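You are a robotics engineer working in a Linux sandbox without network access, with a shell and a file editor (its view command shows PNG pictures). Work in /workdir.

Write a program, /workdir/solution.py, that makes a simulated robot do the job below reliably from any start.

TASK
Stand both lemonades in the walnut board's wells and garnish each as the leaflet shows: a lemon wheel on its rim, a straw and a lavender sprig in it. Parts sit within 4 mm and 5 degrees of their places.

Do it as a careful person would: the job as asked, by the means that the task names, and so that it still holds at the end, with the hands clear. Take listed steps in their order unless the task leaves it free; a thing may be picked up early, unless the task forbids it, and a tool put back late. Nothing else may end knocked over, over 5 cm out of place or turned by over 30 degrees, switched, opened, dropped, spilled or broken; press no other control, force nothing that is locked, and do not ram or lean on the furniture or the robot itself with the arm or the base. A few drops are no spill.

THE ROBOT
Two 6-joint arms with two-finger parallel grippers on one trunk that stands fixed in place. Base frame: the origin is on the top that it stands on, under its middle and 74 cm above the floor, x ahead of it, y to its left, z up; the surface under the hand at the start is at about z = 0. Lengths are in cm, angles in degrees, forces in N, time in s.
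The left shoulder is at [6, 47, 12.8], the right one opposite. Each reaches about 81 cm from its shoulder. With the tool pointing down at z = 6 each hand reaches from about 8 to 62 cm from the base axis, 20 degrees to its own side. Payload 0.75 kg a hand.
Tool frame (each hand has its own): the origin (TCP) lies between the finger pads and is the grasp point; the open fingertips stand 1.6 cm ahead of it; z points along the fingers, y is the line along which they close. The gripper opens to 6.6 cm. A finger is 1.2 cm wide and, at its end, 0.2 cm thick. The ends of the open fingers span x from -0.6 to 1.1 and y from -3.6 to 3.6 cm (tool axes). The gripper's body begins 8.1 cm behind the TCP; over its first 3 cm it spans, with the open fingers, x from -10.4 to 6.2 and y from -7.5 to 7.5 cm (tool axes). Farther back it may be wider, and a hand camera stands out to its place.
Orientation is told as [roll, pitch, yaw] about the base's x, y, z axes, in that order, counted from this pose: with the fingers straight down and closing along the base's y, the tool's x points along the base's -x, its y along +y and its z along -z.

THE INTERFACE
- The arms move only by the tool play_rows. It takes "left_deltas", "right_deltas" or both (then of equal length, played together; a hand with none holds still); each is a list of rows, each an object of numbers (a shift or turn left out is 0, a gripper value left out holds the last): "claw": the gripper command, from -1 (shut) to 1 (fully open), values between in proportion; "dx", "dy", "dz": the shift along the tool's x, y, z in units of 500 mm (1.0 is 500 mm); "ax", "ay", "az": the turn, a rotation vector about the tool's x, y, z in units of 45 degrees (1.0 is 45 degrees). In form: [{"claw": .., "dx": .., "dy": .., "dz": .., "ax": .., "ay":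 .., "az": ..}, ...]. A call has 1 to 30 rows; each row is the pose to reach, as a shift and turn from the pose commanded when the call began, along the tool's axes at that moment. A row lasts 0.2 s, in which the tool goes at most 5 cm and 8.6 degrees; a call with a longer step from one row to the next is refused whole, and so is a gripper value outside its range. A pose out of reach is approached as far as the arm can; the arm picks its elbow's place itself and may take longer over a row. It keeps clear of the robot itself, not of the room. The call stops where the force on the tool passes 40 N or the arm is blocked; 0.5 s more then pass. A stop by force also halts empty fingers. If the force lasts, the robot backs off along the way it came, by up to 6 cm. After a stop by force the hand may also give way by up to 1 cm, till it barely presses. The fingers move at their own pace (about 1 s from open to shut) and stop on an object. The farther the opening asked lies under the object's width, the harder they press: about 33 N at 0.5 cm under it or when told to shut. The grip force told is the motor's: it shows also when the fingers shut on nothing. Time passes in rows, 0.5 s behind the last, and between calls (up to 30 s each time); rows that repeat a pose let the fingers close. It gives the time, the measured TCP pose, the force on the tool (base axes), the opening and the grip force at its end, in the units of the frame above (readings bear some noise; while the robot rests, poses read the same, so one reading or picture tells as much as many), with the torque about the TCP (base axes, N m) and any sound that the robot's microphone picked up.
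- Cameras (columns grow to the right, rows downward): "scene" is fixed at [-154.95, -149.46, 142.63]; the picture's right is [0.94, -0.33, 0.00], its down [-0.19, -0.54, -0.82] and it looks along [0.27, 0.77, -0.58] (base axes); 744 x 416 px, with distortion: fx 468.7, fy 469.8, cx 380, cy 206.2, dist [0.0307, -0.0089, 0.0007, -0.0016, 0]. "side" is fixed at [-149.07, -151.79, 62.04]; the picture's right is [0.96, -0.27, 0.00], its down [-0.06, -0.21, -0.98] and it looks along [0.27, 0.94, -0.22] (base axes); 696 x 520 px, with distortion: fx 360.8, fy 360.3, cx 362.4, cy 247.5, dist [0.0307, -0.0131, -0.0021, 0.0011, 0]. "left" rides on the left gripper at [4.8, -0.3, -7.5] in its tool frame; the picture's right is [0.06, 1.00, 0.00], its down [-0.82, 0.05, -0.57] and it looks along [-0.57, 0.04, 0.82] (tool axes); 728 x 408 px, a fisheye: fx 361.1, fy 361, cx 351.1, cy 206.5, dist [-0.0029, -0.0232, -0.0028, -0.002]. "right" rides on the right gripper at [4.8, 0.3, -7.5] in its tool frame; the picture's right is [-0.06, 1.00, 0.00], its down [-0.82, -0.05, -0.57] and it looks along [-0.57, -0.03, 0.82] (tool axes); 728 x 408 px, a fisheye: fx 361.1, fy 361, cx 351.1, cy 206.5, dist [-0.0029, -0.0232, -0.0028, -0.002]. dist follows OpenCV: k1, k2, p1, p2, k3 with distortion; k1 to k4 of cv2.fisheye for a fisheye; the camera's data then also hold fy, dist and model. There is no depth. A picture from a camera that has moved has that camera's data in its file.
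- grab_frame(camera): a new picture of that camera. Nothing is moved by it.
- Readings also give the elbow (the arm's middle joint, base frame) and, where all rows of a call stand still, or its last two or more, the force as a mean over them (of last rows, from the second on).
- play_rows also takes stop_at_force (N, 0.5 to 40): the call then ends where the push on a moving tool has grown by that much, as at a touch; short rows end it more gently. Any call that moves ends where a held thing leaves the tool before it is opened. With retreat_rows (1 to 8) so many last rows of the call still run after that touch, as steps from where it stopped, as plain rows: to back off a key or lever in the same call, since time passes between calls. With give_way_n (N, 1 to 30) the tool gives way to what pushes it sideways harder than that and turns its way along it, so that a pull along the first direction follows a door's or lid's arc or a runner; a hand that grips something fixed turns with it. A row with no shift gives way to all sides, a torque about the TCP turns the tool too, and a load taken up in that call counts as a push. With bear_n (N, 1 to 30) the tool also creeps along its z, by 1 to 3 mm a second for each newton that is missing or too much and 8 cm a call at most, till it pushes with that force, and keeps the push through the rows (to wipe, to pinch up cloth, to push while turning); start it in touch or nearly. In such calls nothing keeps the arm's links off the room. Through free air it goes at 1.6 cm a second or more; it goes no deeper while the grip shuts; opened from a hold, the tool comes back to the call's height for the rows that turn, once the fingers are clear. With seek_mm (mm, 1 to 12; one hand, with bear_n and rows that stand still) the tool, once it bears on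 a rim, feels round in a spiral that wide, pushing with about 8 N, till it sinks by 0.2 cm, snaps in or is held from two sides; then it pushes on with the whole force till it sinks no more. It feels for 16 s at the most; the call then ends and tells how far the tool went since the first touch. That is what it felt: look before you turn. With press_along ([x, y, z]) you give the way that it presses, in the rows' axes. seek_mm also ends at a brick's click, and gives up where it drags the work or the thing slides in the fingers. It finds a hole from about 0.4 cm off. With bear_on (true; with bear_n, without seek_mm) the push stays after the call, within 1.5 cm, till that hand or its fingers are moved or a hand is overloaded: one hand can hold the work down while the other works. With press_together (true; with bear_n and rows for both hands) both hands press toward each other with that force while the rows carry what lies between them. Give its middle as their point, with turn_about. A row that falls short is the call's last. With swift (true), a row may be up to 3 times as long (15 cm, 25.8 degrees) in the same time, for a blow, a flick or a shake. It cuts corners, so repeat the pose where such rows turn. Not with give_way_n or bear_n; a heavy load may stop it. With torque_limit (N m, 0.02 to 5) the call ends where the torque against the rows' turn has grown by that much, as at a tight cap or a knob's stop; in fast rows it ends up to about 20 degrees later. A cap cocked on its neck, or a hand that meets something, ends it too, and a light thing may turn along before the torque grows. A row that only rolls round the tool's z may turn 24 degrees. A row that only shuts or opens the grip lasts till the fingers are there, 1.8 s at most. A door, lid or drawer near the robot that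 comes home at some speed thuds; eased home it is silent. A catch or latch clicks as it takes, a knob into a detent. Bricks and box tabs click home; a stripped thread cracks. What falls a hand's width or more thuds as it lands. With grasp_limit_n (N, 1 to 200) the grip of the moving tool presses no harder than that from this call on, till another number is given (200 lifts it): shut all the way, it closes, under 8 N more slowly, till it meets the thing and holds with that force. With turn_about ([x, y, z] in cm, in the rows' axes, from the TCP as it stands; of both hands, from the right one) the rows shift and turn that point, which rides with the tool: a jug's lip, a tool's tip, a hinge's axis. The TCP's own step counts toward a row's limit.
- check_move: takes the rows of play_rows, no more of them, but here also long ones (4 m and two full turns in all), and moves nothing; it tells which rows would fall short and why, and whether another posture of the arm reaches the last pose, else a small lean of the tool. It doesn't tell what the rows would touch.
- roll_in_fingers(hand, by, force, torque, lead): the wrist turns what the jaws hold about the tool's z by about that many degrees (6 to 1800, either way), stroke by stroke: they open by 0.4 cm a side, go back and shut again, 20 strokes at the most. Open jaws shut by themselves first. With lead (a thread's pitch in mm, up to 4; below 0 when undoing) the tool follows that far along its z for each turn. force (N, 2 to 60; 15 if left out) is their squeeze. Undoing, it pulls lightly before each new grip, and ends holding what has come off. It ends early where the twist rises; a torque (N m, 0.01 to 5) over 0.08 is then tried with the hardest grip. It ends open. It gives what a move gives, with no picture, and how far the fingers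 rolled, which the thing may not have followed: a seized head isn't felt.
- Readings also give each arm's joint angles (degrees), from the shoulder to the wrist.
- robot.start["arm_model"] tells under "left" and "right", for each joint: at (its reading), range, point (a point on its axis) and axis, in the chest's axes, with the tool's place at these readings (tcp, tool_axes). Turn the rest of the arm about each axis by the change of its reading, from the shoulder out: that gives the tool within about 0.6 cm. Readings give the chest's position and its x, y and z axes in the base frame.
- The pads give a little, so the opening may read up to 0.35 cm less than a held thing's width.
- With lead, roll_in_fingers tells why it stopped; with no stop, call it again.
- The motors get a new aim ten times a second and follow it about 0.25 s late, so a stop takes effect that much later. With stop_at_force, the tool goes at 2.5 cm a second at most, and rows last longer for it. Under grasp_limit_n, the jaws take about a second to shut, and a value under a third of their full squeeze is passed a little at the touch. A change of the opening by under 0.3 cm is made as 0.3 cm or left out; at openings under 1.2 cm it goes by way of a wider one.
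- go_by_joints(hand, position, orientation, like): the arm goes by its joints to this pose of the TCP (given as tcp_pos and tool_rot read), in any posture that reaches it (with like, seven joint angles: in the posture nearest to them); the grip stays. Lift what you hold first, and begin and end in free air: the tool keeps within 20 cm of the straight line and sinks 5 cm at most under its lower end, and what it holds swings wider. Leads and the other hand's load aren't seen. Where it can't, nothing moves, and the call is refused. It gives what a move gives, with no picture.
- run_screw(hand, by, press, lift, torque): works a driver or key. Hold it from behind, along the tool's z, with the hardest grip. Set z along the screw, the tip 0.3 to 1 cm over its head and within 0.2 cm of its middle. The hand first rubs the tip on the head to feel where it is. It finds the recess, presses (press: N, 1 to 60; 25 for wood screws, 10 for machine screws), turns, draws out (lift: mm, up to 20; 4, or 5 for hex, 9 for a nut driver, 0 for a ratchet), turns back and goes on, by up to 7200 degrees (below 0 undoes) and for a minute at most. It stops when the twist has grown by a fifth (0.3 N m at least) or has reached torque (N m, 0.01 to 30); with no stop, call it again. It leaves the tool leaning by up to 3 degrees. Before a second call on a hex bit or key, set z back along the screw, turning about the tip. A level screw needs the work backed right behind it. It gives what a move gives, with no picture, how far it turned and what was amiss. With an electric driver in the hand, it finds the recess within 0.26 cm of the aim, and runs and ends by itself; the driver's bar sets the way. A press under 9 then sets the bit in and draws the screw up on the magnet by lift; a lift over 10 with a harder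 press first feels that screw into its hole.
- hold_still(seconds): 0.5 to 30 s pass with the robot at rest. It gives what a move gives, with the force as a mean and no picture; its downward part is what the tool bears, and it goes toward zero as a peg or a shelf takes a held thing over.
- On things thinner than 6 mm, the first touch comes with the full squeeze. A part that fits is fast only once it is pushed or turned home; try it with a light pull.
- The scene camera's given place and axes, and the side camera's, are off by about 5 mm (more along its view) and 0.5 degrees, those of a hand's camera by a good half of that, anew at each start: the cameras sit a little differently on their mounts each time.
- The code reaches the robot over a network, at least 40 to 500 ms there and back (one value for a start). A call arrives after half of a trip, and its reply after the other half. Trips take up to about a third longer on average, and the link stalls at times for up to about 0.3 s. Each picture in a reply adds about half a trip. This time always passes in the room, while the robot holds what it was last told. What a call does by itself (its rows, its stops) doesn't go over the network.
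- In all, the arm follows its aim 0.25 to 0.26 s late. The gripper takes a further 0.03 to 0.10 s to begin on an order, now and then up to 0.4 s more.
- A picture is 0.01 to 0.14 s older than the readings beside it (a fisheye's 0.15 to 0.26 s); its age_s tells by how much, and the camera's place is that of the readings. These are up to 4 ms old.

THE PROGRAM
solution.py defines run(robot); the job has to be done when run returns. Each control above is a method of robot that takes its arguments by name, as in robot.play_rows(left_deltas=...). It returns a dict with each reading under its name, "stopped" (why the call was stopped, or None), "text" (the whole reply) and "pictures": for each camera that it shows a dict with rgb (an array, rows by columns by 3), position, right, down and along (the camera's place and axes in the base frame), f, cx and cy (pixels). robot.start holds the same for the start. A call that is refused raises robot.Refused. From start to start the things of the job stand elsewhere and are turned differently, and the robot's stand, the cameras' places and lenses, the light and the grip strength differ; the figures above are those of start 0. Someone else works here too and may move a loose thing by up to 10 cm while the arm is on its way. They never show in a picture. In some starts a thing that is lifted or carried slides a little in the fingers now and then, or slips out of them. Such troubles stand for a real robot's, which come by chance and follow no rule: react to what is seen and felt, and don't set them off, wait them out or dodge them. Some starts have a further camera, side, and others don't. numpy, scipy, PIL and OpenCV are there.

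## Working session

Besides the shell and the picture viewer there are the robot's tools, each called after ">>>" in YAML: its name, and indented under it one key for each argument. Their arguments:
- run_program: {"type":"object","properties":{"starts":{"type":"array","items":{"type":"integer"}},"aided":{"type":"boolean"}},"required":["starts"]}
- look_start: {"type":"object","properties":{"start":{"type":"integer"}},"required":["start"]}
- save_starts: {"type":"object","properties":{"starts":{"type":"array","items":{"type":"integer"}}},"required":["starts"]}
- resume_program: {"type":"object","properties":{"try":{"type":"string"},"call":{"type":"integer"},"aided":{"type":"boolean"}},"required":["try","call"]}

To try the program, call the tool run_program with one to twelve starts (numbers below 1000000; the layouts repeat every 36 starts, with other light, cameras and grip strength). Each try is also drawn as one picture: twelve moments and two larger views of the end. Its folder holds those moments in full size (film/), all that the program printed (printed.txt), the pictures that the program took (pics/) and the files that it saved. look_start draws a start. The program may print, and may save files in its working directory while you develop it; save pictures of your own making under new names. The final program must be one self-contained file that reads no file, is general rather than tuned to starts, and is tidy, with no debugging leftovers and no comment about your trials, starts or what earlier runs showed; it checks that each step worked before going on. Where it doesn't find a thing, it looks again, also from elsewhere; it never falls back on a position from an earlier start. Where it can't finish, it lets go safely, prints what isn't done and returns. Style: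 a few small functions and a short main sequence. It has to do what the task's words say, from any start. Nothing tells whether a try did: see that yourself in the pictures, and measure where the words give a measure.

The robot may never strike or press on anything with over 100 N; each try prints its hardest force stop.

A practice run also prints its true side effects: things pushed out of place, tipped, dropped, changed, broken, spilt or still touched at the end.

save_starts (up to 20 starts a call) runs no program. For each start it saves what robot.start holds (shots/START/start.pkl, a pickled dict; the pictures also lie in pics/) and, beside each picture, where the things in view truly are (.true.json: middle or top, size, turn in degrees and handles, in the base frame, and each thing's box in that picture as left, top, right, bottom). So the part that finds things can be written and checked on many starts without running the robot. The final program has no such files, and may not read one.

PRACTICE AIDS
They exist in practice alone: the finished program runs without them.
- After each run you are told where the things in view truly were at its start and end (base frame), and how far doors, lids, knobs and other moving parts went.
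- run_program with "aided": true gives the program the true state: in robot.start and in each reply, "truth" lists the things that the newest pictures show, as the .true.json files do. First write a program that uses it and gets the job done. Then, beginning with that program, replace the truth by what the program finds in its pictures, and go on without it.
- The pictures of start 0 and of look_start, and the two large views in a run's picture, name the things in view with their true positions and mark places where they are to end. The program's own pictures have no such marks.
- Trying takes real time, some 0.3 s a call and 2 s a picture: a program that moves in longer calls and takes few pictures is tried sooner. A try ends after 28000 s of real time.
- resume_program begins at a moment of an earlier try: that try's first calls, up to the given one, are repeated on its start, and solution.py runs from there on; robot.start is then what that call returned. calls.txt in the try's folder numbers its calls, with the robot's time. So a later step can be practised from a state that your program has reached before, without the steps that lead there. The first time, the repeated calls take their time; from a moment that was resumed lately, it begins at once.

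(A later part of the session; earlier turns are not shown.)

```bash
cd /workdir; ls; wc -l src/*.py; cat dev/mk.sh; cat dev/lab8.py
```

```text
__pycache__
dev
old
pics
runs
shots
solution.py
src
start0
  171 src/a_geom.py
  172 src/b_view.py
  338 src/c_things.py
  210 src/d_arm.py
  137 src/e_plan.py
  192 src/f_cell.py
  316 src/g_steps.py
   78 src/z_main.py
 1614 total
#!/bin/bash
# usage: mk.sh [final | lab.py try call]  -> solution.py, with the dev kit unless final
cd /workdir
if [ "$1" = final ]; then cat src/[a-z]_*.py > solution.py; else cat src/[a-z]_*.py ${1:+dev/$1} dev/devkit.py > solution.py; fi
if [ -n "$2" ]; then echo "SNAP = $(grep "^($3," runs/$2/snaps.txt | tail -1)" >> solution.py; fi
python3 -m py_compile solution.py


_seat = Cell.seat
def _biased(cell, kind, well):
    seat = _seat(cell, kind, well)
    if kind is Sprig and CTX.get('bias'):
        seat = seat.moved(np.r_[0, 0, 0, seat.R[:, 1] * np.degrees(CTX['bias'] / 20)])
    return seat
Cell.seat = _biased


def extra(cell):
    rnd = np.random.default_rng(int(CTX['t'] * 10)); cell.setbacks.clear()
    while CTX['t'] < LIMIT - 60:
        if not open_parts(cell):
            if len(cell.sound(*KINDS)) < 8 or CTX['t'] > LIMIT - 200: return
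            cell.setbacks.clear(); well = int(rnd.integers(2)); cell.verdicts[Sprig, well] = False; say('EXTRA', well)
        kind, well = open_parts(cell)[0]
        if any(type(a.held) is Sprig for a in cell.arms.values()): CTX['bias'] = float(rnd.uniform(-.18, .18))
        trouble = attempt(advance, cell, kind, well)
        if trouble: cell.setbacks[kind, well] += 1; attempt(recover, cell, kind, trouble)
```

```bash
cd /workdir; cat src/g_steps.py src/z_main.py
```

```text
# ---------------------------------------------------------------- measuring from near by

WATCHING = spread(0.35, 0.6)  # a view that the things in it correct
FAR = 1.5, 0.8, 0.4, 0.15, 0.08  # reaches for a thing that may be well off its pose


def look_at(cell, arm, things, count=2, keep_off=()):
    """Pictures of some things, from near by and from directions that differ; the newest first.

    Each has as its companion a picture by the other hand.
    """
    marks = [thing.place(thing.marks()) for thing in things]
    obstacles = cell.obstacles(arm) + list(keep_off)
    poses, eyes, seen = vantages(arm, np.vstack(marks), (16, 36), obstacles, cell.screens(arm))
    shares = [part.mean(1) + 0.03 for part in np.split(seen, np.cumsum([len(points) for points in marks])[:-1], 1)]
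    sights = eyes - np.vstack(marks).mean(0)
    worth = np.prod(shares, 0) / np.linalg.norm(sights, axis=1) / (1 + ((angle_between(sights, Z) - 62) / 30) ** 2)
    level = unit(sights * [1, 1, 0])
    apart = np.abs(np.cross(level[:, None], level)[..., 2])
    gain, chosen, views = np.max(worth * apart / (150 + effort(poses[:, None], poses)), 1), [], []
    for _ in range(count):
        chosen.append(travel_to_best(arm, poses, worth * gain / (150 + effort(arm.pose, poses)), obstacles))
        gain = apart[chosen].min(0)
        views.insert(0, arm.look())
        if cell.other(arm).held:
            views[0].companion = cell.other(arm).look()
    return views


def sight(views, thing, prior):
    """Measure a thing as the newest view has it, which comes first."""
    fit = measure(views, [thing], [FIXED] + [STRAY] * (len(views) - 1) + [prior], FAR)
    if quality(fit) < 0.17 or quality(fit, views=0) < 0.12:
        raise Missing(f"the {thing.NAME} is not where it was")
    return fit.things[0]


def compare(cell, well, views, guesses):
    """Measure a thing, from the best of some guesses, together with the board and what else is in place at a well."""
    keys = [key for key in cell.sound(*KINDS) if key[1] == well]
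    others, watching, prior = [cell.board] + [cell.placed[key] for key in keys], [WATCHING] * len(views), guesses[0].LOOSE
    spreads = [FIXED] + [spread((0.2, 0.2, 0.05), 1.0 * (kind is Wheel)) for kind, _ in keys]
    if len(guesses) > 1:
        near = measure(views, others, watching + spreads).views
        fits = [measure(near, [guess], [FIXED] * len(views) + [prior], (1.2, 0.6, 0.3, 0.15)) for guess in guesses]
        guesses = max(fits, key=quality).things
    fits = [measure(views, guesses + others, watching + [prior] + spreads, reaches) for reaches in (FAR, FAR[2:])]
    fit = max(fits, key=lambda fit: fit.hits.sum())
    if quality(fit, 1) < 0.1 and quality(fit, min(len(others), 2)) < 0.15:
        raise Missing("the board is not where it was")
    if quality(fit) < 0.14:
        raise Trouble(f"the {guesses[0].NAME} is not clearly seen at its place")
    cell.placed.update((key, thing) for key, thing in zip(keys, fit.things[2:]) if key[0] is not Wheel)
    return fit.things[0]


def slide(held, before, after):
    """How far a stick has slid along itself between two pictures by the hand that holds it."""
    cells, slides = grid((-1.5, -2), (1.5, 2), 0.01), []
    for height in (held.LENGTH - 1, held.GRIP - 3.5):
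        points = held.place(height * Z) + cells[..., :1] * Y + cells[..., 1:] * held.R[:, 2]
        old, new = (view.at(held.HUE, view.pixels(view.tool[0] + points @ view.tool[1].T)) for view in (before, after))
        match = cv2.matchTemplate(np.float32(new), np.float32(old[40:-40, 80:-80]), cv2.TM_CCOEFF_NORMED)
        slides.append((np.array(np.unravel_index(np.argmax(match), match.shape)) - (40, 80)) / 100)
    if max(abs(across) for across, _ in slides) > 0.08:
        raise Trouble(f"the {held.NAME} has turned in the fingers")
    return slides[0][1]


def plumb(cell, views, stick):
    """Measure a stick in the other hand finely. The straws that stand already show what is upright."""
    own, count, straws = views[0].companion, len(views), cell.sound(Straw)
    held = stick.seen_from(*own.tool)
    for view in views:
        then = held.slid(-slide(held, view.companion, own)).carried(*view.companion.tool)
        view.lag = np.r_[then.p - stick.p, turned_by(then.R @ stick.R.T)]
    spreads = [spread(0.2, 1)] + [spread((0.2, 0.2, 0.1), 0)] * len(straws)
    fit = measure(views, [stick.bare(), *straws.values(), cell.board], [WATCHING] * count + spreads + [FIXED], (0.6, 0.4, 0.25, 0.12))
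    fit = measure(fit.views, fit.things[:-1], [spread(0.1, 0.3)] * count + spreads, (0.3, 0.15, 0.08, 0.05))
    if np.sqrt(np.diag(fit.covariance)[6 * count + 3:][:2]).max() > 0.35:
        raise Trouble(f"the {stick.NAME} is not clearly seen beside its glass")
    cell.placed.update(zip(straws, fit.things[1:]))
    return type(stick)(fit.things[0].p, fit.things[0].R)


def in_place(cell, thing, well):
    """Whether a measured thing is in its place. A wheel that was found so before gets the benefit of the doubt."""
    seat, middle = cell.seat(type(thing), well), thing.marks().mean(0)
    angle, doubt = angle_between(thing.R[:, 2], Z), 1
    if isinstance(thing, Wheel):
        angle = np.hypot(angle, wrap(bearing(thing.R[:, 0]) - bearing(seat.R[:, 0]), 0, 180))
        doubt = 1.5 if (Straw, well) in cell.placed else 1
    return max(angle / 4.8, np.linalg.norm((thing.place(middle) - seat.place(middle)) @ seat.R / thing.LEEWAY)) < doubt


def inspect(cell, well):
    """Measure the parts at a well that have no verdict, and give them one; a bad one only after a second look."""
    kinds = [kind for kind in KINDS if (kind, well) in cell.placed and (kind, well) not in cell.verdicts]
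    glass, views = cell.placed[Glass, well], []
    arm = max(cell.arms.values(), key=lambda arm: (not arm.held, np.linalg.norm(arm.tool[0] - glass.p)))
    toppled = [np.array([[*glass.p[:2], 4, 14, 18], [*glass.p[:2], 6.5, 18, 25]])] if (Straw, well) in cell.placed else []
    for _ in range(2):
        things = [cell.board if Glass in kinds else glass] + [cell.placed[kind, well] for kind in kinds]
        views = look_at(cell, arm, things, 3, toppled) + (views or [cell.other(arm).look()])
        for kind, thing in zip(kinds, things[1:]):
            thing = cell.placed[kind, well] = compare(cell, well, views, [thing] + thing.slumped(glass))
            cell.verdicts[kind, well] = in_place(cell, thing, well)
            if cell.verdicts[kind, well] and kind is not Wheel:
                seat, middle = cell.seat(kind, well), thing.marks().mean(0)
                cell.placed[kind, well] = kind(seat.p + (thing.place(middle) - seat.place(middle)) * [1, 1, 0], seat.R)
        kinds = [kind for kind in kinds if not cell.verdicts[kind, well]]
        if not kinds:
            return


# ---------------------------------------------------------------- taking and setting things

PINCH = np.array([0.35, 0, 1.05])  # where the fingers hold a thing, in tool axes


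def hand_pose(arm, held, p, R):
    """The tool's pose at which a held thing has its grip point at p and the axes R."""
    axes = R @ held.R.T
    return pose_of(arm.hand, p - axes @ held.p, axes)


def stances(arm, held, thing, spins, way, obstacles, whim=0):
    """From which sides the open hand can have hold of a thing, also at some shifts from there. A whim varies the choice.

    Gives a few that differ, the best first: how badly each goes, and the thing turned to suit.
    How near the hand may come to the first obstacle, the robot's own body, is left to the robot.
    """
    R = thing.R @ about(Z, spins)
    poses = hand_pose(arm, held, thing.p, R)
    sweep = np.array([backed(poses, back) for back in (0, 2, 5, 9)] +
                     [shifted(poses, by * [1, 1, share]) for by in way for share in (0.3, 0.6, 1)])
    clear, room = clearance(arm, sweep, obstacles, thing.WIDE).min(0), joint_room(arm, sweep).min(0)
    cost = np.sum(np.maximum(3 - clear, 0) ** 2, -1) + 0.02 * np.maximum(15 - room, 0) ** 2
    cost += 1e-4 * np.sum(arm.joints(poses)[:, 3::2] ** 2, -1) + min(whim, 2) * RANDOM.random(len(cost))
    score = (clear[:, 1:].min(-1) > 0) * (room > 1) / (1 + cost)
    best = [int(i) for _, _, i in peaks(score, np.c_[heading(spins)[:, :2], range(len(R))], 3, 0.5)]
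    return [(cost[i], type(thing)(thing.p, R[i])) for i in best]


def grasps_for(cell, arm, thing, well, lift, obstacles):
    """Grasps for both taking a thing and setting it, the best first.

    Each has the thing turned to suit, and the thing in tool axes before (met) and after (held) the pads have righted it.
    """
    kind, grasps = type(thing), []
    for pitch in kind.PITCHES:
        held = kind(PINCH, axes_of(np.array([0, 0, 0, 0, pitch, 0.0])).T)
        setting = stances(arm, held, cell.seat(kind, well), kind.SIDES, cell.offset(well, kind.STAGES), obstacles)
        for (second, _), tilt in product(setting[:1], kind.TILTS):
            met = kind(PINCH, held.R @ about(X, tilt))
            for first, turned in stances(arm, met, thing, kind.SPINS, [lift * thing.R[:, 2]], obstacles, cell.setbacks[kind, well]):
                cost = first + second + 0.05 * abs(pitch - kind.PITCHES[0]) + 0.15 * abs(tilt)
                grasps.append(SimpleNamespace(cost=cost, turned=turned, met=met, held=held))
    return sorted(grasps, key=lambda grasp: grasp.cost)


def close_in(arm, met, thing, views, prior):
    """Bring the open fingers round a thing, measuring it anew on the way, and grip it."""
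    for back in (4.5, 2, 0):
        views = [arm.look()] + views
        thing = sight(views, thing, prior)
        goal = backed(hand_pose(arm, met, thing.p, thing.R), back)
        arm.settle(goal, 0.25 if back else 0.1, tries=4)
        if np.linalg.norm(arm.tool[0] - goal[:3]) > 0.6:
            raise Trouble(f"something keeps the fingers from the {thing.NAME}")
    arm.grip(0, force=thing.FORCE)
    if not thing.GAPS[0] < arm.gap < thing.GAPS[1]:
        raise Missing(f"the fingers have missed the {thing.NAME}")
    return thing


def take(cell, arm, known, well, lift, prior):
    """Look at a thing, grip it so that it can be set at a well, and lift it."""
    arm.grip(OPEN)
    views = look_at(cell, arm, [known])
    thing = sight(views, known, prior)
    arm.grip(thing.WIDE)
    grasps, spare = grasps_for(cell, arm, thing, well, lift, cell.obstacles(arm, known)), SIDE[arm.hand] * Y
    poses = [hand_pose(arm, grasp.met, thing.p, grasp.turned.R) for grasp in grasps]
    ways = [[backed(pose, 9), *shifted(np.array([backed(pose, 9), pose, shifted(pose, lift * thing.R[:, 2])]), spare)]
            for pose in poses]
    grasp, start = grasps[travel(arm, ways, cell.obstacles(arm))], arm.pose
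    try:
        thing = close_in(arm, grasp.met, grasp.turned, views, prior)
    except Trouble:
        arm.grip(thing.WIDE)
        arm.move(start, step=1)
        raise
    cell.forget(known)
    arm.held, arm.origin = grasp.held, (shifted(arm.pose, lift * thing.R[:, 2]), arm.pose)
    arm.move(arm.origin[0], step=0.6)


def pick(cell, kind, well):
    """Take a thing for a well: the one that is there already, with either hand, else the handiest one in stock."""
    if (kind, well) in cell.placed:
        options = [(arm, cell.placed[kind, well]) for arm in cell.arms.values() if not arm.held]
        lift, prior = kind.STAGES[:, 2].max(), kind.LOOSE
        cell.setbacks[kind, well] += 1
        cell.verdicts.pop((kind, well), None)
        cell.disturb(well)
    else:
        options = [(cell.arms[kind.HAND], thing) for thing in cell.stock if type(thing) is kind]
        lift, prior = kind.LIFT, kind.SPREAD
    if not options:
        raise Missing(f"no {kind.NAME} is to be seen")
    for arm, _ in options:
        cell.park(cell.other(arm))
    grasps = [grasps_for(cell, arm, thing, well, lift, cell.obstacles(arm, thing)) for arm, thing in options]
    costs = [each[0].cost if each else np.inf for each in grasps]
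    take(cell, *options[np.argmin(costs)], well, lift, prior)


def let_go(cell, arm):
    """Open the fingers little by little, and draw them back."""
    thing, arm.held = arm.held.carried(*arm.tool), None
    cell.note(thing)
    arm.grip(*(arm.gap + 0.42 * np.arange(1, 4)), thing.WIDE)
    arm.move(backed(arm.pose, 8), step=0.8)
    arm.grip(OPEN)


def put_back(cell, arm):
    """Return a held thing to where it was taken from."""
    travel(arm, arm.origin[:1], cell.obstacles(arm))
    arm.settle(arm.origin[0])
    arm.move(arm.origin[1], step=0.4)
    let_go(cell, arm)


def watch(cell, arm, well, goal):
    """Measure how a glass or wheel sits in the fingers, against its place, with pictures by both hands."""
    thing = arm.held.carried(*arm.tool)
    way = np.vstack([np.linspace(arm.pose, goal, 4), [backed(goal, 8)]])
    base = cell.board if isinstance(thing, Glass) else cell.placed[Glass, well]
    views = look_at(cell, cell.other(arm), [thing, base], 2, [as_obstacle(*arm.balls(way, OPEN))])
    guesses = [arm.held.slid(-down).carried(*arm.tool) for down in thing.SLIDES]
    thing = compare(cell, well, views + [views[0].companion], guesses)
    arm.held = thing.seen_from(*arm.tool)
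    return thing


def fit_in(cell, arm, well, pose_at):
    """Lower a glass into its well, or a wheel onto its rim, stage by stage."""
    kind = type(arm.held)
    for stage in kind.STAGES[:-1]:
        arm.settle(pose_at(stage))
        watch(cell, arm, well, pose_at(0 * Z))
        arm.settle(pose_at(stage), 0.07)
    arm.settle(pose_at(kind.STAGES[-1]), 0.1, tries=3, step=0.5)
    arm.move(pose_at(kind.DROP * Z), step=0.15)
    if not in_place(cell, watch(cell, arm, well, pose_at(0 * Z)), well):
        raise Trouble(f"the {kind.NAME} did not go into its place")


def risk_of(cell, arm, well):
    """Above 1, the held stick may not stay in its place if it is let go now."""
    stick, seat, ends = arm.held.carried(*arm.tool), cell.seat(type(arm.held), well), np.outer([0, Straw.LENGTH], Z)
    return stick.risk(*(stick.place(ends) - seat.place(ends) - stick.DROP * Z) @ seat.R)


def stand_in(cell, arm, well, pose_at):
    """Measure a stick beside its glass, where all of it shows. Then hold it just above the glass's bottom."""
    kind, (_, beside, high, over, low) = type(arm.held), arm.held.STAGES
    arm.settle(pose_at(beside), 0.2)
    neighbours = [thing for (_, at), thing in cell.sound(Glass, Straw).items() if at == well]
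    views = look_at(cell, cell.other(arm), [arm.held.carried(*arm.tool).bare(), *neighbours], 6)
    before = views[0].companion
    stick = compare(cell, well, views + [before], [arm.held.carried(*arm.tool)])
    arm.held = plumb(cell, views, stick).seen_from(*arm.tool)
    cell.park(cell.other(arm))
    arm.move(pose_at(high), step=1.2)
    arm.settle(pose_at(over), 0.15, tries=3)
    arm.settle(pose_at(low), 0.15, tries=2, step=0.6)
    for tries in range(40):
        goal = pose_at(kind.DROP * Z)
        arm.move(run_up(arm, pose_at(low), goal, cell.obstacles(arm)), goal, step=0.7)
        if risk_of(cell, arm, well) < 1 + tries / 40:
            after = arm.look()
            slid = slide(arm.held, before, after)
            if abs(slid) > 0.05:
                arm.held, before = arm.held.slid(slid), after
            if risk_of(cell, arm, well) < 1.4 + tries / 40:
                return
    raise Trouble(f"the arm does not come to rest with the {kind.NAME} at its place")


def place(cell, arm, well):
    """Bring the held thing to its place and let go of it there; if that goes amiss, lift it clear again."""
    def pose_at(stage, turned=None):
        seat, R = cell.seat(kind, well), (turned or chosen).R
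        return hand_pose(arm, arm.held, seat.p + cell.offset(well, stage), swing(R[:, 2], seat.R[:, 2]) @ R)

    kind = type(arm.held)
    cell.park(cell.other(arm))
    way, obstacles = cell.offset(well, kind.STAGES), cell.obstacles(arm)
    sides = stances(arm, arm.held, cell.seat(kind, well), kind.SIDES, way, obstacles, cell.setbacks[kind, well])
    _, chosen = sides[travel(arm, [[pose_at(stage, turned) for stage in kind.STAGES] for _, turned in sides], obstacles)]
    clear = pose_at(kind.STAGES[:, 2].max() * Z)[2]
    try:
        (stand_in if issubclass(kind, Stick) else fit_in)(cell, arm, well, pose_at)
    except Slipped:
        raise
    except Trouble:
        cell.disturb(well)
        aside = shifted(arm.pose, cell.offset(well, kind.STAGES[-1]))
        arm.move(aside, np.r_[aside[:2], max(clear, aside[2]), aside[3:]], step=0.6)
        raise
    let_go(cell, arm)


# ---------------------------------------------------------------- the job

# In the leaflet's order; each arm serves the well that is farther from it first.
PARTS = [(Glass, RIGHT_WELL), (Glass, LEFT_WELL), (Wheel, LEFT_WELL), (Wheel, RIGHT_WELL),
         (Straw, LEFT_WELL), (Straw, RIGHT_WELL), (Sprig, RIGHT_WELL), (Sprig, LEFT_WELL)]
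PATIENCE = 9  # setbacks after which a part is left as it is


def advance(cell, kind, well):
    """Take the next step toward having one part in its place. Only a sprig may wait in a hand meanwhile."""
    holder = next((arm for arm in cell.arms.values() if type(arm.held) is kind), None)
    loaded = [arm for arm in cell.arms.values() if arm.held]
    if (kind, well) in cell.placed and (kind, well) not in cell.verdicts:
        inspect(cell, well)
    elif holder and (kind, well) not in cell.placed:
        place(cell, holder, well)
    elif holder or any(type(arm.held) is not Sprig for arm in loaded):
        put_back(cell, holder or next(arm for arm in loaded if type(arm.held) is not Sprig))
    elif kind is Straw and (Sprig, well) in cell.placed and not loaded:
        pick(cell, Sprig, well)
    else:
        pick(cell, kind, well)


def recover(cell, kind, trouble):
    """Find out how things stand after a step has failed."""
    if isinstance(trouble, Slipped):
        arm, thing = trouble.arm, trouble.thing
        arm.grip(OPEN)
        arm.move(backed(arm.pose, 6), step=0.8)
        if not cell.note(thing):
            search(cell, type(thing))
    elif isinstance(trouble, Missing):
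        search(cell, kind)


def open_parts(cell):
    """The parts that are not known to be in place and can still be worked on."""
    return [(kind, well) for kind, well in PARTS if not cell.verdicts.get((kind, well))
            and cell.setbacks[kind, well] < PATIENCE and (kind is Glass or cell.verdicts.get((Glass, well)))]


def attempt(step, *arguments):
    """Take a step; gives what went wrong, if anything did."""
    try:
        step(*arguments)
    except Trouble as trouble:
        print(trouble)
        return trouble


def assemble(cell):
    while open_parts(cell):
        kind, well = open_parts(cell)[0]
        trouble = attempt(advance, cell, kind, well)
        if trouble:
            cell.setbacks[kind, well] += 1
            attempt(recover, cell, kind, trouble)


def run(robot):
    cell = Cell(robot)
    for arm in cell.arms.values():
        attempt(arm.move, shifted(arm.pose, 6 * arm.homeward + (30.5 - arm.pose[2]) * Z))
    if any(attempt(get_ready, cell) is None for _ in range(3)):
        assemble(cell)
        for well in (LEFT_WELL, RIGHT_WELL):
            cell.disturb(well, (Wheel, Straw, Sprig))
        assemble(cell)
    for arm in cell.arms.values():
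        if arm.held:
            attempt(put_back, cell, arm)
        attempt(cell.park, arm)
    for kind, well in PARTS:
        if not cell.verdicts.get((kind, well)):
            print(f"Not done: the {('left', 'right')[well]} {kind.NAME} is not seen in its place.")
```

```bash
cd /workdir; cat src/c_things.py
```

```text
# ---------------------------------------------------------------- things
# An outline is a list of curves: points, tangents, outward normals, and a function that tells how much a
# spot looks like that edge (1 and more: enough). It gets at(map, pixels outward) and the pixels to a cm.

def rise(at, name, offset=0.0):
    """How much a map grows outward."""
    return at(name, offset + 0.8) - at(name, offset - 0.8)


def trough(at, name, half):
    """How much lower a map is in a stripe of some half width than on both sides of it."""
    return np.minimum(rise(at, name, half), -rise(at, name, -half))


def prism(eye, rim, normals, up, low, high, count=5):
    """The outline of a prism as an eye sees it."""
    facing, parts = dot(eye - rim, normals) > 0, []
    for height, out in ((low, -up), (high, up)):
        edge = facing != (dot(eye - height * up, out) > 0)
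        parts.append((rim[edge] + height * up, np.cross(up, normals[edge]), np.where(facing[:, None], out, normals)[edge]))
    for i in np.flatnonzero(facing != np.roll(facing, 1)):
        parts.append(line(rim[i] + low * up, rim[i] + high * up, normals[i], count))
    return joined(parts)


def line(a, b, outward, count):
    return np.linspace(a, b, count + 2)[1:-1], np.tile(b - a, (count, 1)), np.tile(outward, (count, 1))


def joined(parts):
    return tuple(map(np.concatenate, zip(*parts)))


def column(low, high, radius, step):
    """Balls [x, y, z, radius] along the z axis."""
    heights = np.linspace(low + radius, high - radius, int(np.ceil((high - low - 2 * radius) / step)) + 1)
    return np.c_[np.outer(heights, Z), np.full(len(heights), radius)]


class Thing:
    """A thing at a pose. Its p is the point by which it is gripped, GRIP above the origin of its shape.

    To find it: its HUE shows over the heights CORE, with RADIUS; at the start p is REST high, it is turned
    like one of TURNS and known to within SPREAD. A picture of it should show its MARKS. BALLS fill it.
    To take it: the HAND, opened WIDE, leans by one of PITCHES and TILTS, comes from one of SPINS, squeezes with
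    FORCE to one of the GAPS and lifts it by LIFT; it may slide down by SLIDES. To set it: SEAT is the place of its
    origin (outward, back, up) from the middle of a glass's foot; the hand comes from one of SIDES, halts at STAGES
    off that place and lets go DROP above it; it has to end within LEEWAY.
    """
    GRIP, FUZZ, TURNS, LOOSE = 0.0, 0.025, [np.eye(3)], spread(0.6, 3)
    WIDE, TILTS, SLIDES = 3.0, [0], [0]
    SPINS = SIDES = np.arange(0, 360, 6)

    def __init__(self, p, R):
        self.p, self.R = p, R

    def place(self, points):
        return self.p + (points - self.GRIP * Z) @ self.R.T

    def local(self, points):
        return (points - self.p) @ self.R + self.GRIP * Z

    def moved(self, change):
        return type(self)(self.p + change[:3], turn(change[3:]) @ self.R)

    def slid(self, up):
        return type(self)(self.p + up * self.R[:, 2], self.R)

    def carried(self, p, R):
        return type(self)(p + R @ self.p, R @ self.R)

    def seen_from(self, p, R):
        return type(self)(R.T @ (self.p - p), R.T @ self.R)

    def balls(self):
        return self.place(self.BALLS[:, :3]), self.BALLS[:, 3]

    def marks(self):
        return self.MARKS

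    def stand(self):
        """What it stands in at the start, as [x, y, radius, bottom, top]."""
        return np.r_[self.p[:2], 0, 0, 0]

    def slumped(self, glass):
        """Other poses in which it may come to rest at a glass."""
        return []


class Fingers(Thing):
    """The open fingers, in tool axes."""

    def outline(self, eye):
        edges = zip(FINGER_EDGES, FINGER_EDGES[1:], (X, -Y, -Y), (14, 6, 16))
        curve = map(finger_points, joined(line(*edge) for edge in edges), (OPEN, 0, 0))
        return [(*curve, lambda at, cm: 18 * rise(at, "blue") * (at("blue", -4) < 0.35))]


class Board(Thing):
    """The board, with its x toward the left well."""
    HALF, CORNER, TOP, FLOOR, WELLS, WELL_RADIUS = np.array([12.5, 6.0]), 2.58, 1.7, 0.8, np.outer([6, -6], X), 2.73
    BALLS = np.array([[x, y, -1.3, 3.0] for x in np.linspace(-9.8, 9.8, 6) for y in (-3.3, 0, 3.3)])
    MARKS = np.array([[x, y, 1.7] for x in (-12, 0, 12) for y in (-5.5, 5.5)])

    def rim(self, count):
        points = ring(count)[:, :2] * self.HALF
        points /= np.abs(points / self.HALF).max(1, keepdims=True)
        core = np.clip(points, self.CORNER - self.HALF, self.HALF - self.CORNER)
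        normals = np.c_[unit(points - core), np.zeros(count)]
        return np.c_[core, np.zeros(count)] + self.CORNER * normals, normals

    def outline(self, eye):
        def edge(at, cm):
            wood = np.maximum(at("warm", -2.5), at("warm", -4.5)) - at("warm", 3) > 0.1
            return 22 * rise(at, "blue") * wood * (at("blue", 3) > 0.25)

        def well_edge(at, cm):
            return 11 * rise(at, "light") * (at("red", 2.5) > 0.1) * (at("red", -4) > 0.1) * (at("yellow", -4) > 0)

        curves = [(*prism(eye, *self.rim(140), Z, 0, self.TOP, 1), edge)]
        for well in self.WELLS:
            far = ring(40)[dot(ring(40), unit(well - eye)) > 0.15]
            curves.append((well + self.TOP * Z + self.WELL_RADIUS * far, np.cross(Z, far), far, well_edge))
        return curves


class Glass(Thing):
    NAME, HUE, CORE, RADIUS, REST = "glass", "drink", (6, 11), 2.0, 11.5
    GRIP, HEIGHT, LEVEL, RIM = 11.5, 15.0, 11.15, 2.8
    BALLS, SPREAD = column(0, 15, 2.9, 2), spread((1, 1, 0.3), 0.2)
    MARKS = np.vstack([np.outer([0.5, 7], Z), 2.8 * ring(4) + 15 * Z])
    HAND, WIDE, PITCHES, FORCE, GAPS, LIFT, SLIDES = "left", OPEN, (30, 22, 38, 46), 40, (5.1, 6.0), 4.5, (0, 1.3, 2.6)
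    SEAT, STAGES, DROP, LEEWAY = (0, 0, 0), np.outer([4.6, 1.2, 0.35], Z), -0.1, (0.6, 0.6, 0.5)

    def outline(self, eye):
        def rim(at, cm):
            outer, inner = (side * rise(at, "light", side * np.maximum(0.8, 0.09 * cm)) for side in (1, -1))
            return 9 * np.minimum(np.abs(outer), np.abs(inner)) * (outer * inner > 0)

        def wall(at, cm):
            beyond = np.max([np.hypot(6 * rise(at, "light", d), 16 * rise(at, "yellow", d)) for d in (2.5, 4)], 0)
            step = 16 * np.maximum(rise(at, "yellow"), 0) + 6 * np.abs(rise(at, "light"))
            return step * (at("yellow", 2.5) > -0.05) - 0.7 * beyond

        points, along, outward = prism(eye, 2.6 * ring(36), ring(36), Z, 0, self.LEVEL, 14)
        points[:, :2] *= np.interp(points[:, 2:], [0, 10.5, self.LEVEL], [2.47, 2.7, 2.5]) / 2.6
        return [(self.HEIGHT * Z + self.RIM * ring(60), np.cross(Z, ring(60)), ring(60), rim), (points, along, outward, wall)]


class Wheel(Thing):
    """A lemon wheel about its middle, with y across its faces and the slit downward."""
    NAME, HUE, CORE, RADIUS, REST = "lemon wheel", "lemon", (0.6, 2.2), 0.8, 4.9
    GRIP, TURNS, TILTS, LOOSE = 1.7, about(Z, np.array([-60, 0, 60])), (0, -8, 8, -15, 15), spread(0.6, 0.8)
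    SPINS = SIDES = np.array([0, 180])
    BALLS = np.array([[2 * np.cos(a), 0, 2 * np.sin(a), 0.5] for a in np.radians(np.arange(0, 360, 20))])
    SPREAD, MARKS = spread((1, 1, 0.3), (0.5, 0.5, 20)), np.array([[2.4, 0, 0], [-2.4, 0, 0], [0, 0, -2], [0, 0, 0]])
    HAND, PITCHES, FORCE, GAPS, LIFT = "right", (35, 28, 42, 20, 50, 10, 58, 0), 5, (0.35, 0.9), 4.5
    SEAT, STAGES, DROP, LEEWAY = (2.8, 0, 14.6), np.outer([5, 3.3, 0.5], Z), -0.05, (0.45, 0.36, 0.5)

    def stand(self):
        return np.r_[(self.p + 3.3 * self.R[:, 0] * np.sign(self.R[0, 0]))[:2], 4.8, 0, 3.6]

    def outline(self, eye):
        def edge(at, cm):
            return -7 * rise(at, "yellow") * (at("yellow", -2) > 0.4) * (at("red", -2) < 0.35)

        normals = ring(60)[:, [0, 2, 1]]
        curve = prism(eye, 2.5 * normals, normals, Y, -0.35, 0.35)
        curves = [(*(part[(np.abs(curve[0][:, 0]) > 0.6) | (curve[0][:, 2] > 0)] for part in curve), edge)]
        if abs(unit(eye)[1]) > 0.5:
            face = 0.35 * np.sign(eye[1]) * Y
            curves.append((*joined(line(face + [0.2 * s, 0, -1.9], face + [0.2 * s, 0, 0.2], -s * X, 7) for s in (1, -1)), edge))
        return curves


class Stick(Thing):
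    """A thing that stays on its foot only if it is let go just so. Its risk weighs how far foot and top are off."""
    PITCHES = 55, 48, 62, 40
    STAGES = np.array([(-5.4, 0, 4), (-5.4, 0, 0.6), (-5.4, 0, 15.5), (0, -0.5, 15.5), (0, -0.5, 1.7)])

    def sunk(self):
        """How much of its length is hidden in the drink, or in what it stands in."""
        foot = self.place(0 * Z)[2]
        return np.clip(((12.2 if foot > 1.4 else 7) - foot) / self.R[2, 2], 0, 12)

    def marks(self):
        return self.MARKS[self.MARKS[:, 2] >= self.sunk()]

    def slumped(self, glass):
        foot = self.place(0 * Z)
        axes = unit(glass.place(2.3 * ring(12) + glass.HEIGHT * Z) - foot)
        return [type(self)(foot + self.GRIP * axis, swing(self.R[:, 2], axis) @ self.R) for axis in axes]


class Straw(Stick):
    NAME, HUE, CORE, RADIUS, REST = "straw", "copper", (7, 19.5), 0.3, 18.9
    GRIP, LENGTH = 18.3, 20.0
    BALLS, SPREAD, MARKS = column(0, 20, 0.45, 1), spread((1, 1, 0.3), 0.7), np.outer([0, 4, 8, 11, 14, 17], Z)
    HAND, FORCE, GAPS, LIFT = "right", 12, (0.45, 1.0), 6.5
    SEAT, DROP, LEEWAY = (-0.6, 0.66, 1.2), 0.45, (0.38, 0.38, 1.5)

    @staticmethod
    def risk(foot, top):
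        return max(*np.abs(top) / (0.1, 0.1, 0.14), np.hypot(*(top - foot)[:2]) / 0.14)

    def bare(self):
        return BareStraw(self.p, self.R)

    def stand(self):
        return np.r_[self.p[:2], 4, 0, 5]

    def outline(self, eye):
        def edge(at, cm):
            return -8 * rise(at, "warm") * (at("red", -np.maximum(1.5, 0.15 * cm)) > 0.22)

        return [(*prism(eye, 0.4 * ring(16), ring(16), Z, self.sunk(), self.LENGTH, 40), edge)]


class Sprig(Stick):
    """Its stem is too thin to stand on, so its head is leant on the straw's top, their axes TOUCH apart.

    It rolls off unless foot, head and straw are in line. The fingers open along that line, so as not to upset it.
    """
    NAME, HUE, CORE, RADIUS, REST = "lavender sprig", "bloom", (20.3, 21.9), 0.4, 20.5
    GRIP, LENGTH, TOUCH, FUZZ = 21.6, 23.0, 1.08, 0.08
    TURNS, SIDES = about(Z, np.arange(0, 360, 60)) @ about(Y, 23), np.array([0, 180])
    BALLS, SPREAD = np.vstack([column(0, 17.7, 0.3, 1), column(17.7, 23, 0.6, 1)]), spread((1, 1, 0.3), (3, 3, 25))
    MARKS = np.outer([0, 2, 7, 11, 15, 17, 19], Z)
    HAND, FORCE, GAPS, LIFT = "left", 3, (0.7, 1.4), 9.5
    SEAT, DROP, LEEWAY = (-0.6, -0.95, 1.2), 0.27, (0.55, 0.55, 1.5)

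    @staticmethod
    def risk(foot, top):
        return max(*np.abs(top) / (0.14, 0.08, 0.12), abs(foot[1]) / 0.15, abs(1.5 * top[0] - foot[0]) / 0.03)

    def bare(self):
        return BareStem(self.p, self.R)

    def stand(self):
        return np.r_[self.place(4.9 * Z)[:2], 2.8, 0, 7]

    def outline(self, eye):
        def head(at, cm):
            inside = np.mean([at("yellow", d * cm) for d in (-0.4, -0.2, 0, 0.2, 0.4)], 0)
            return 9 * (np.minimum(at("yellow", -0.75 * cm), at("yellow", 0.75 * cm)) - inside) * (inside < -0.08)

        def stem(at, cm):
            core = np.mean([at("leaf", d * cm) for d in (-0.24, -0.12, -0.06, 0, 0, 0.06, 0.12, 0.24)], 0)
            return 5 * core * (1 - np.minimum(at("leaf", -1.2 * cm), at("leaf", 1.2 * cm))) * (
                1 + np.clip(trough(at, "light", np.maximum(0.8, 0.12 * cm)), 0, 0.3))

        def end(at, cm):
            return 7 * (at("yellow", 0.25 * cm) - at("yellow", -0.25 * cm)) * (at("yellow", -0.25 * cm) < -0.1)

        side = unit(np.cross(Z, eye))
        ends = joined(line(z * Z - 0.3 * side, z * Z + 0.3 * side, s * Z, 3) for z, s in ((17.6, -1), (22.7, 1)))
        return [(*line(17.8 * Z, 22.6 * Z, side, 20), head), (*line(self.sunk() * Z, 17.6 * Z, side, 44), stem), (*ends, end)]


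class BareStraw(Straw):
    """A straw that shows from end to end."""

    def sunk(self):
        return 0


class BareStem(Sprig):
    """A sprig's stem that shows from end to end, with the board behind its foot."""
    FUZZ = 0.01

    def sunk(self):
        return 0

    def outline(self, eye):
        def stem(at, cm):
            half = np.maximum(0.8, 0.1 * cm)
            dark, green = np.maximum([trough(at, "light", half), trough(at, "red", half + 0.5)], 0)
            return 10 * dark * (at("red") < 0) + 40 * green

        def foot(at, cm):
            inside, outside = ([at("red", side * d) for d in (3, 5, 8)] for side in (-1, 1))
            return 20 * rise(at, "red") * (np.min(outside, 0) > np.max(inside, 0) + 0.05)

        side = unit(np.cross(Z, eye))
        return [(*line(0.2 * Z, 17.5 * Z, side, 100), stem), (*line(-0.07 * (Z + side), -0.07 * (Z - side), -Z, 3), foot)]


KINDS = Glass, Wheel, Straw, Sprig


def varied(views, point, count):
    """Some of the views, near to a point and from directions that differ."""
    sights = np.array([view.p - point for view in views]).reshape(-1, 3)
    apart, chosen = np.ones(len(views)), []
    for _ in range(min(count, len(views))):
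        chosen.append(np.argmax(apart / np.linalg.norm(sights, axis=1)))
        apart = np.minimum(apart, np.linalg.norm(unit(sights) - unit(sights[chosen[-1]]), axis=1))
    return [views[i] for i in chosen]


def spot(kind, views, low, high):
    """Things of a kind that stand between two corners, the surest first: where the views agree on their hue."""
    cells = grid(low, high, 0.4)
    heights = kind.REST - kind.GRIP + np.linspace(*kind.CORE, 5)
    points = np.dstack([cells, np.zeros(cells.shape[:2])])[:, :, None] + np.outer(heights, Z)
    votes = count = 0
    for view in views:
        pixels = view.pixels(points)
        shown = view.shows(pixels)
        votes, count = votes + np.mean(view.at(kind.HUE, pixels) * shown, -1), count + shown.mean(-1)
    score = gaussian_filter(np.maximum(votes / (count + 0.8) - 0.3, 0), kind.RADIUS / 0.8) - 0.02
    fits = []
    for cell in peaks(score, cells, 6, 4):
        p = np.r_[cell, kind.REST]
        near = varied([view for view in views if view.shows(view.pixels(p[None]))[0]], p, 6)
        if len(near) > 1:
            spreads = [STRAY] * len(near) + [kind.SPREAD]
            tries = [measure(near, [kind(p, R)], spreads, (1.5, 0.8, 0.4)) for R in kind.TURNS]
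            fits.append(measure(near, max(tries, key=lambda fit: fit.hits.sum()).things, spreads))
    return sorted(fits, key=quality, reverse=True)


def spot_board(view, count=3):
    """Likely poses of the board: a walnut patch of its shape on bright ground."""
    cells = grid((-10, -45), (50, 45), 0.5)
    pixels = view.pixels(np.dstack([cells, np.full(cells.shape[:2], 1.2)]))
    wood, shown = view.at("walnut", pixels), view.shows(pixels)
    bright = (view.at("blue", pixels) > 0.4) * (view.at("red", pixels) < 0.1)
    scores, turns = [], about(Z, np.arange(0, 180, 6))
    for R in turns:
        local = np.abs(grid((-17, -17), (17.1, 17.1), 0.5) @ R[:2, :2])
        inner, outer = (np.all(local < Board.HALF + margin, -1) * 1.0 for margin in (0, 3))
        scores.append(sum(cv2.filter2D(image * shown, -1, kernel, borderType=cv2.BORDER_CONSTANT) for image, kernel in
                          ((wood - 0.3 - 0.5 * bright, inner), (0.3 * bright - wood, outer - inner))))
    places = np.dstack([cells, np.argmax(scores, 0)])
    return [Board(np.r_[x, y, 0], turns[int(i)]) for x, y, i in peaks(np.max(scores, 0), places, count, 5)]
```

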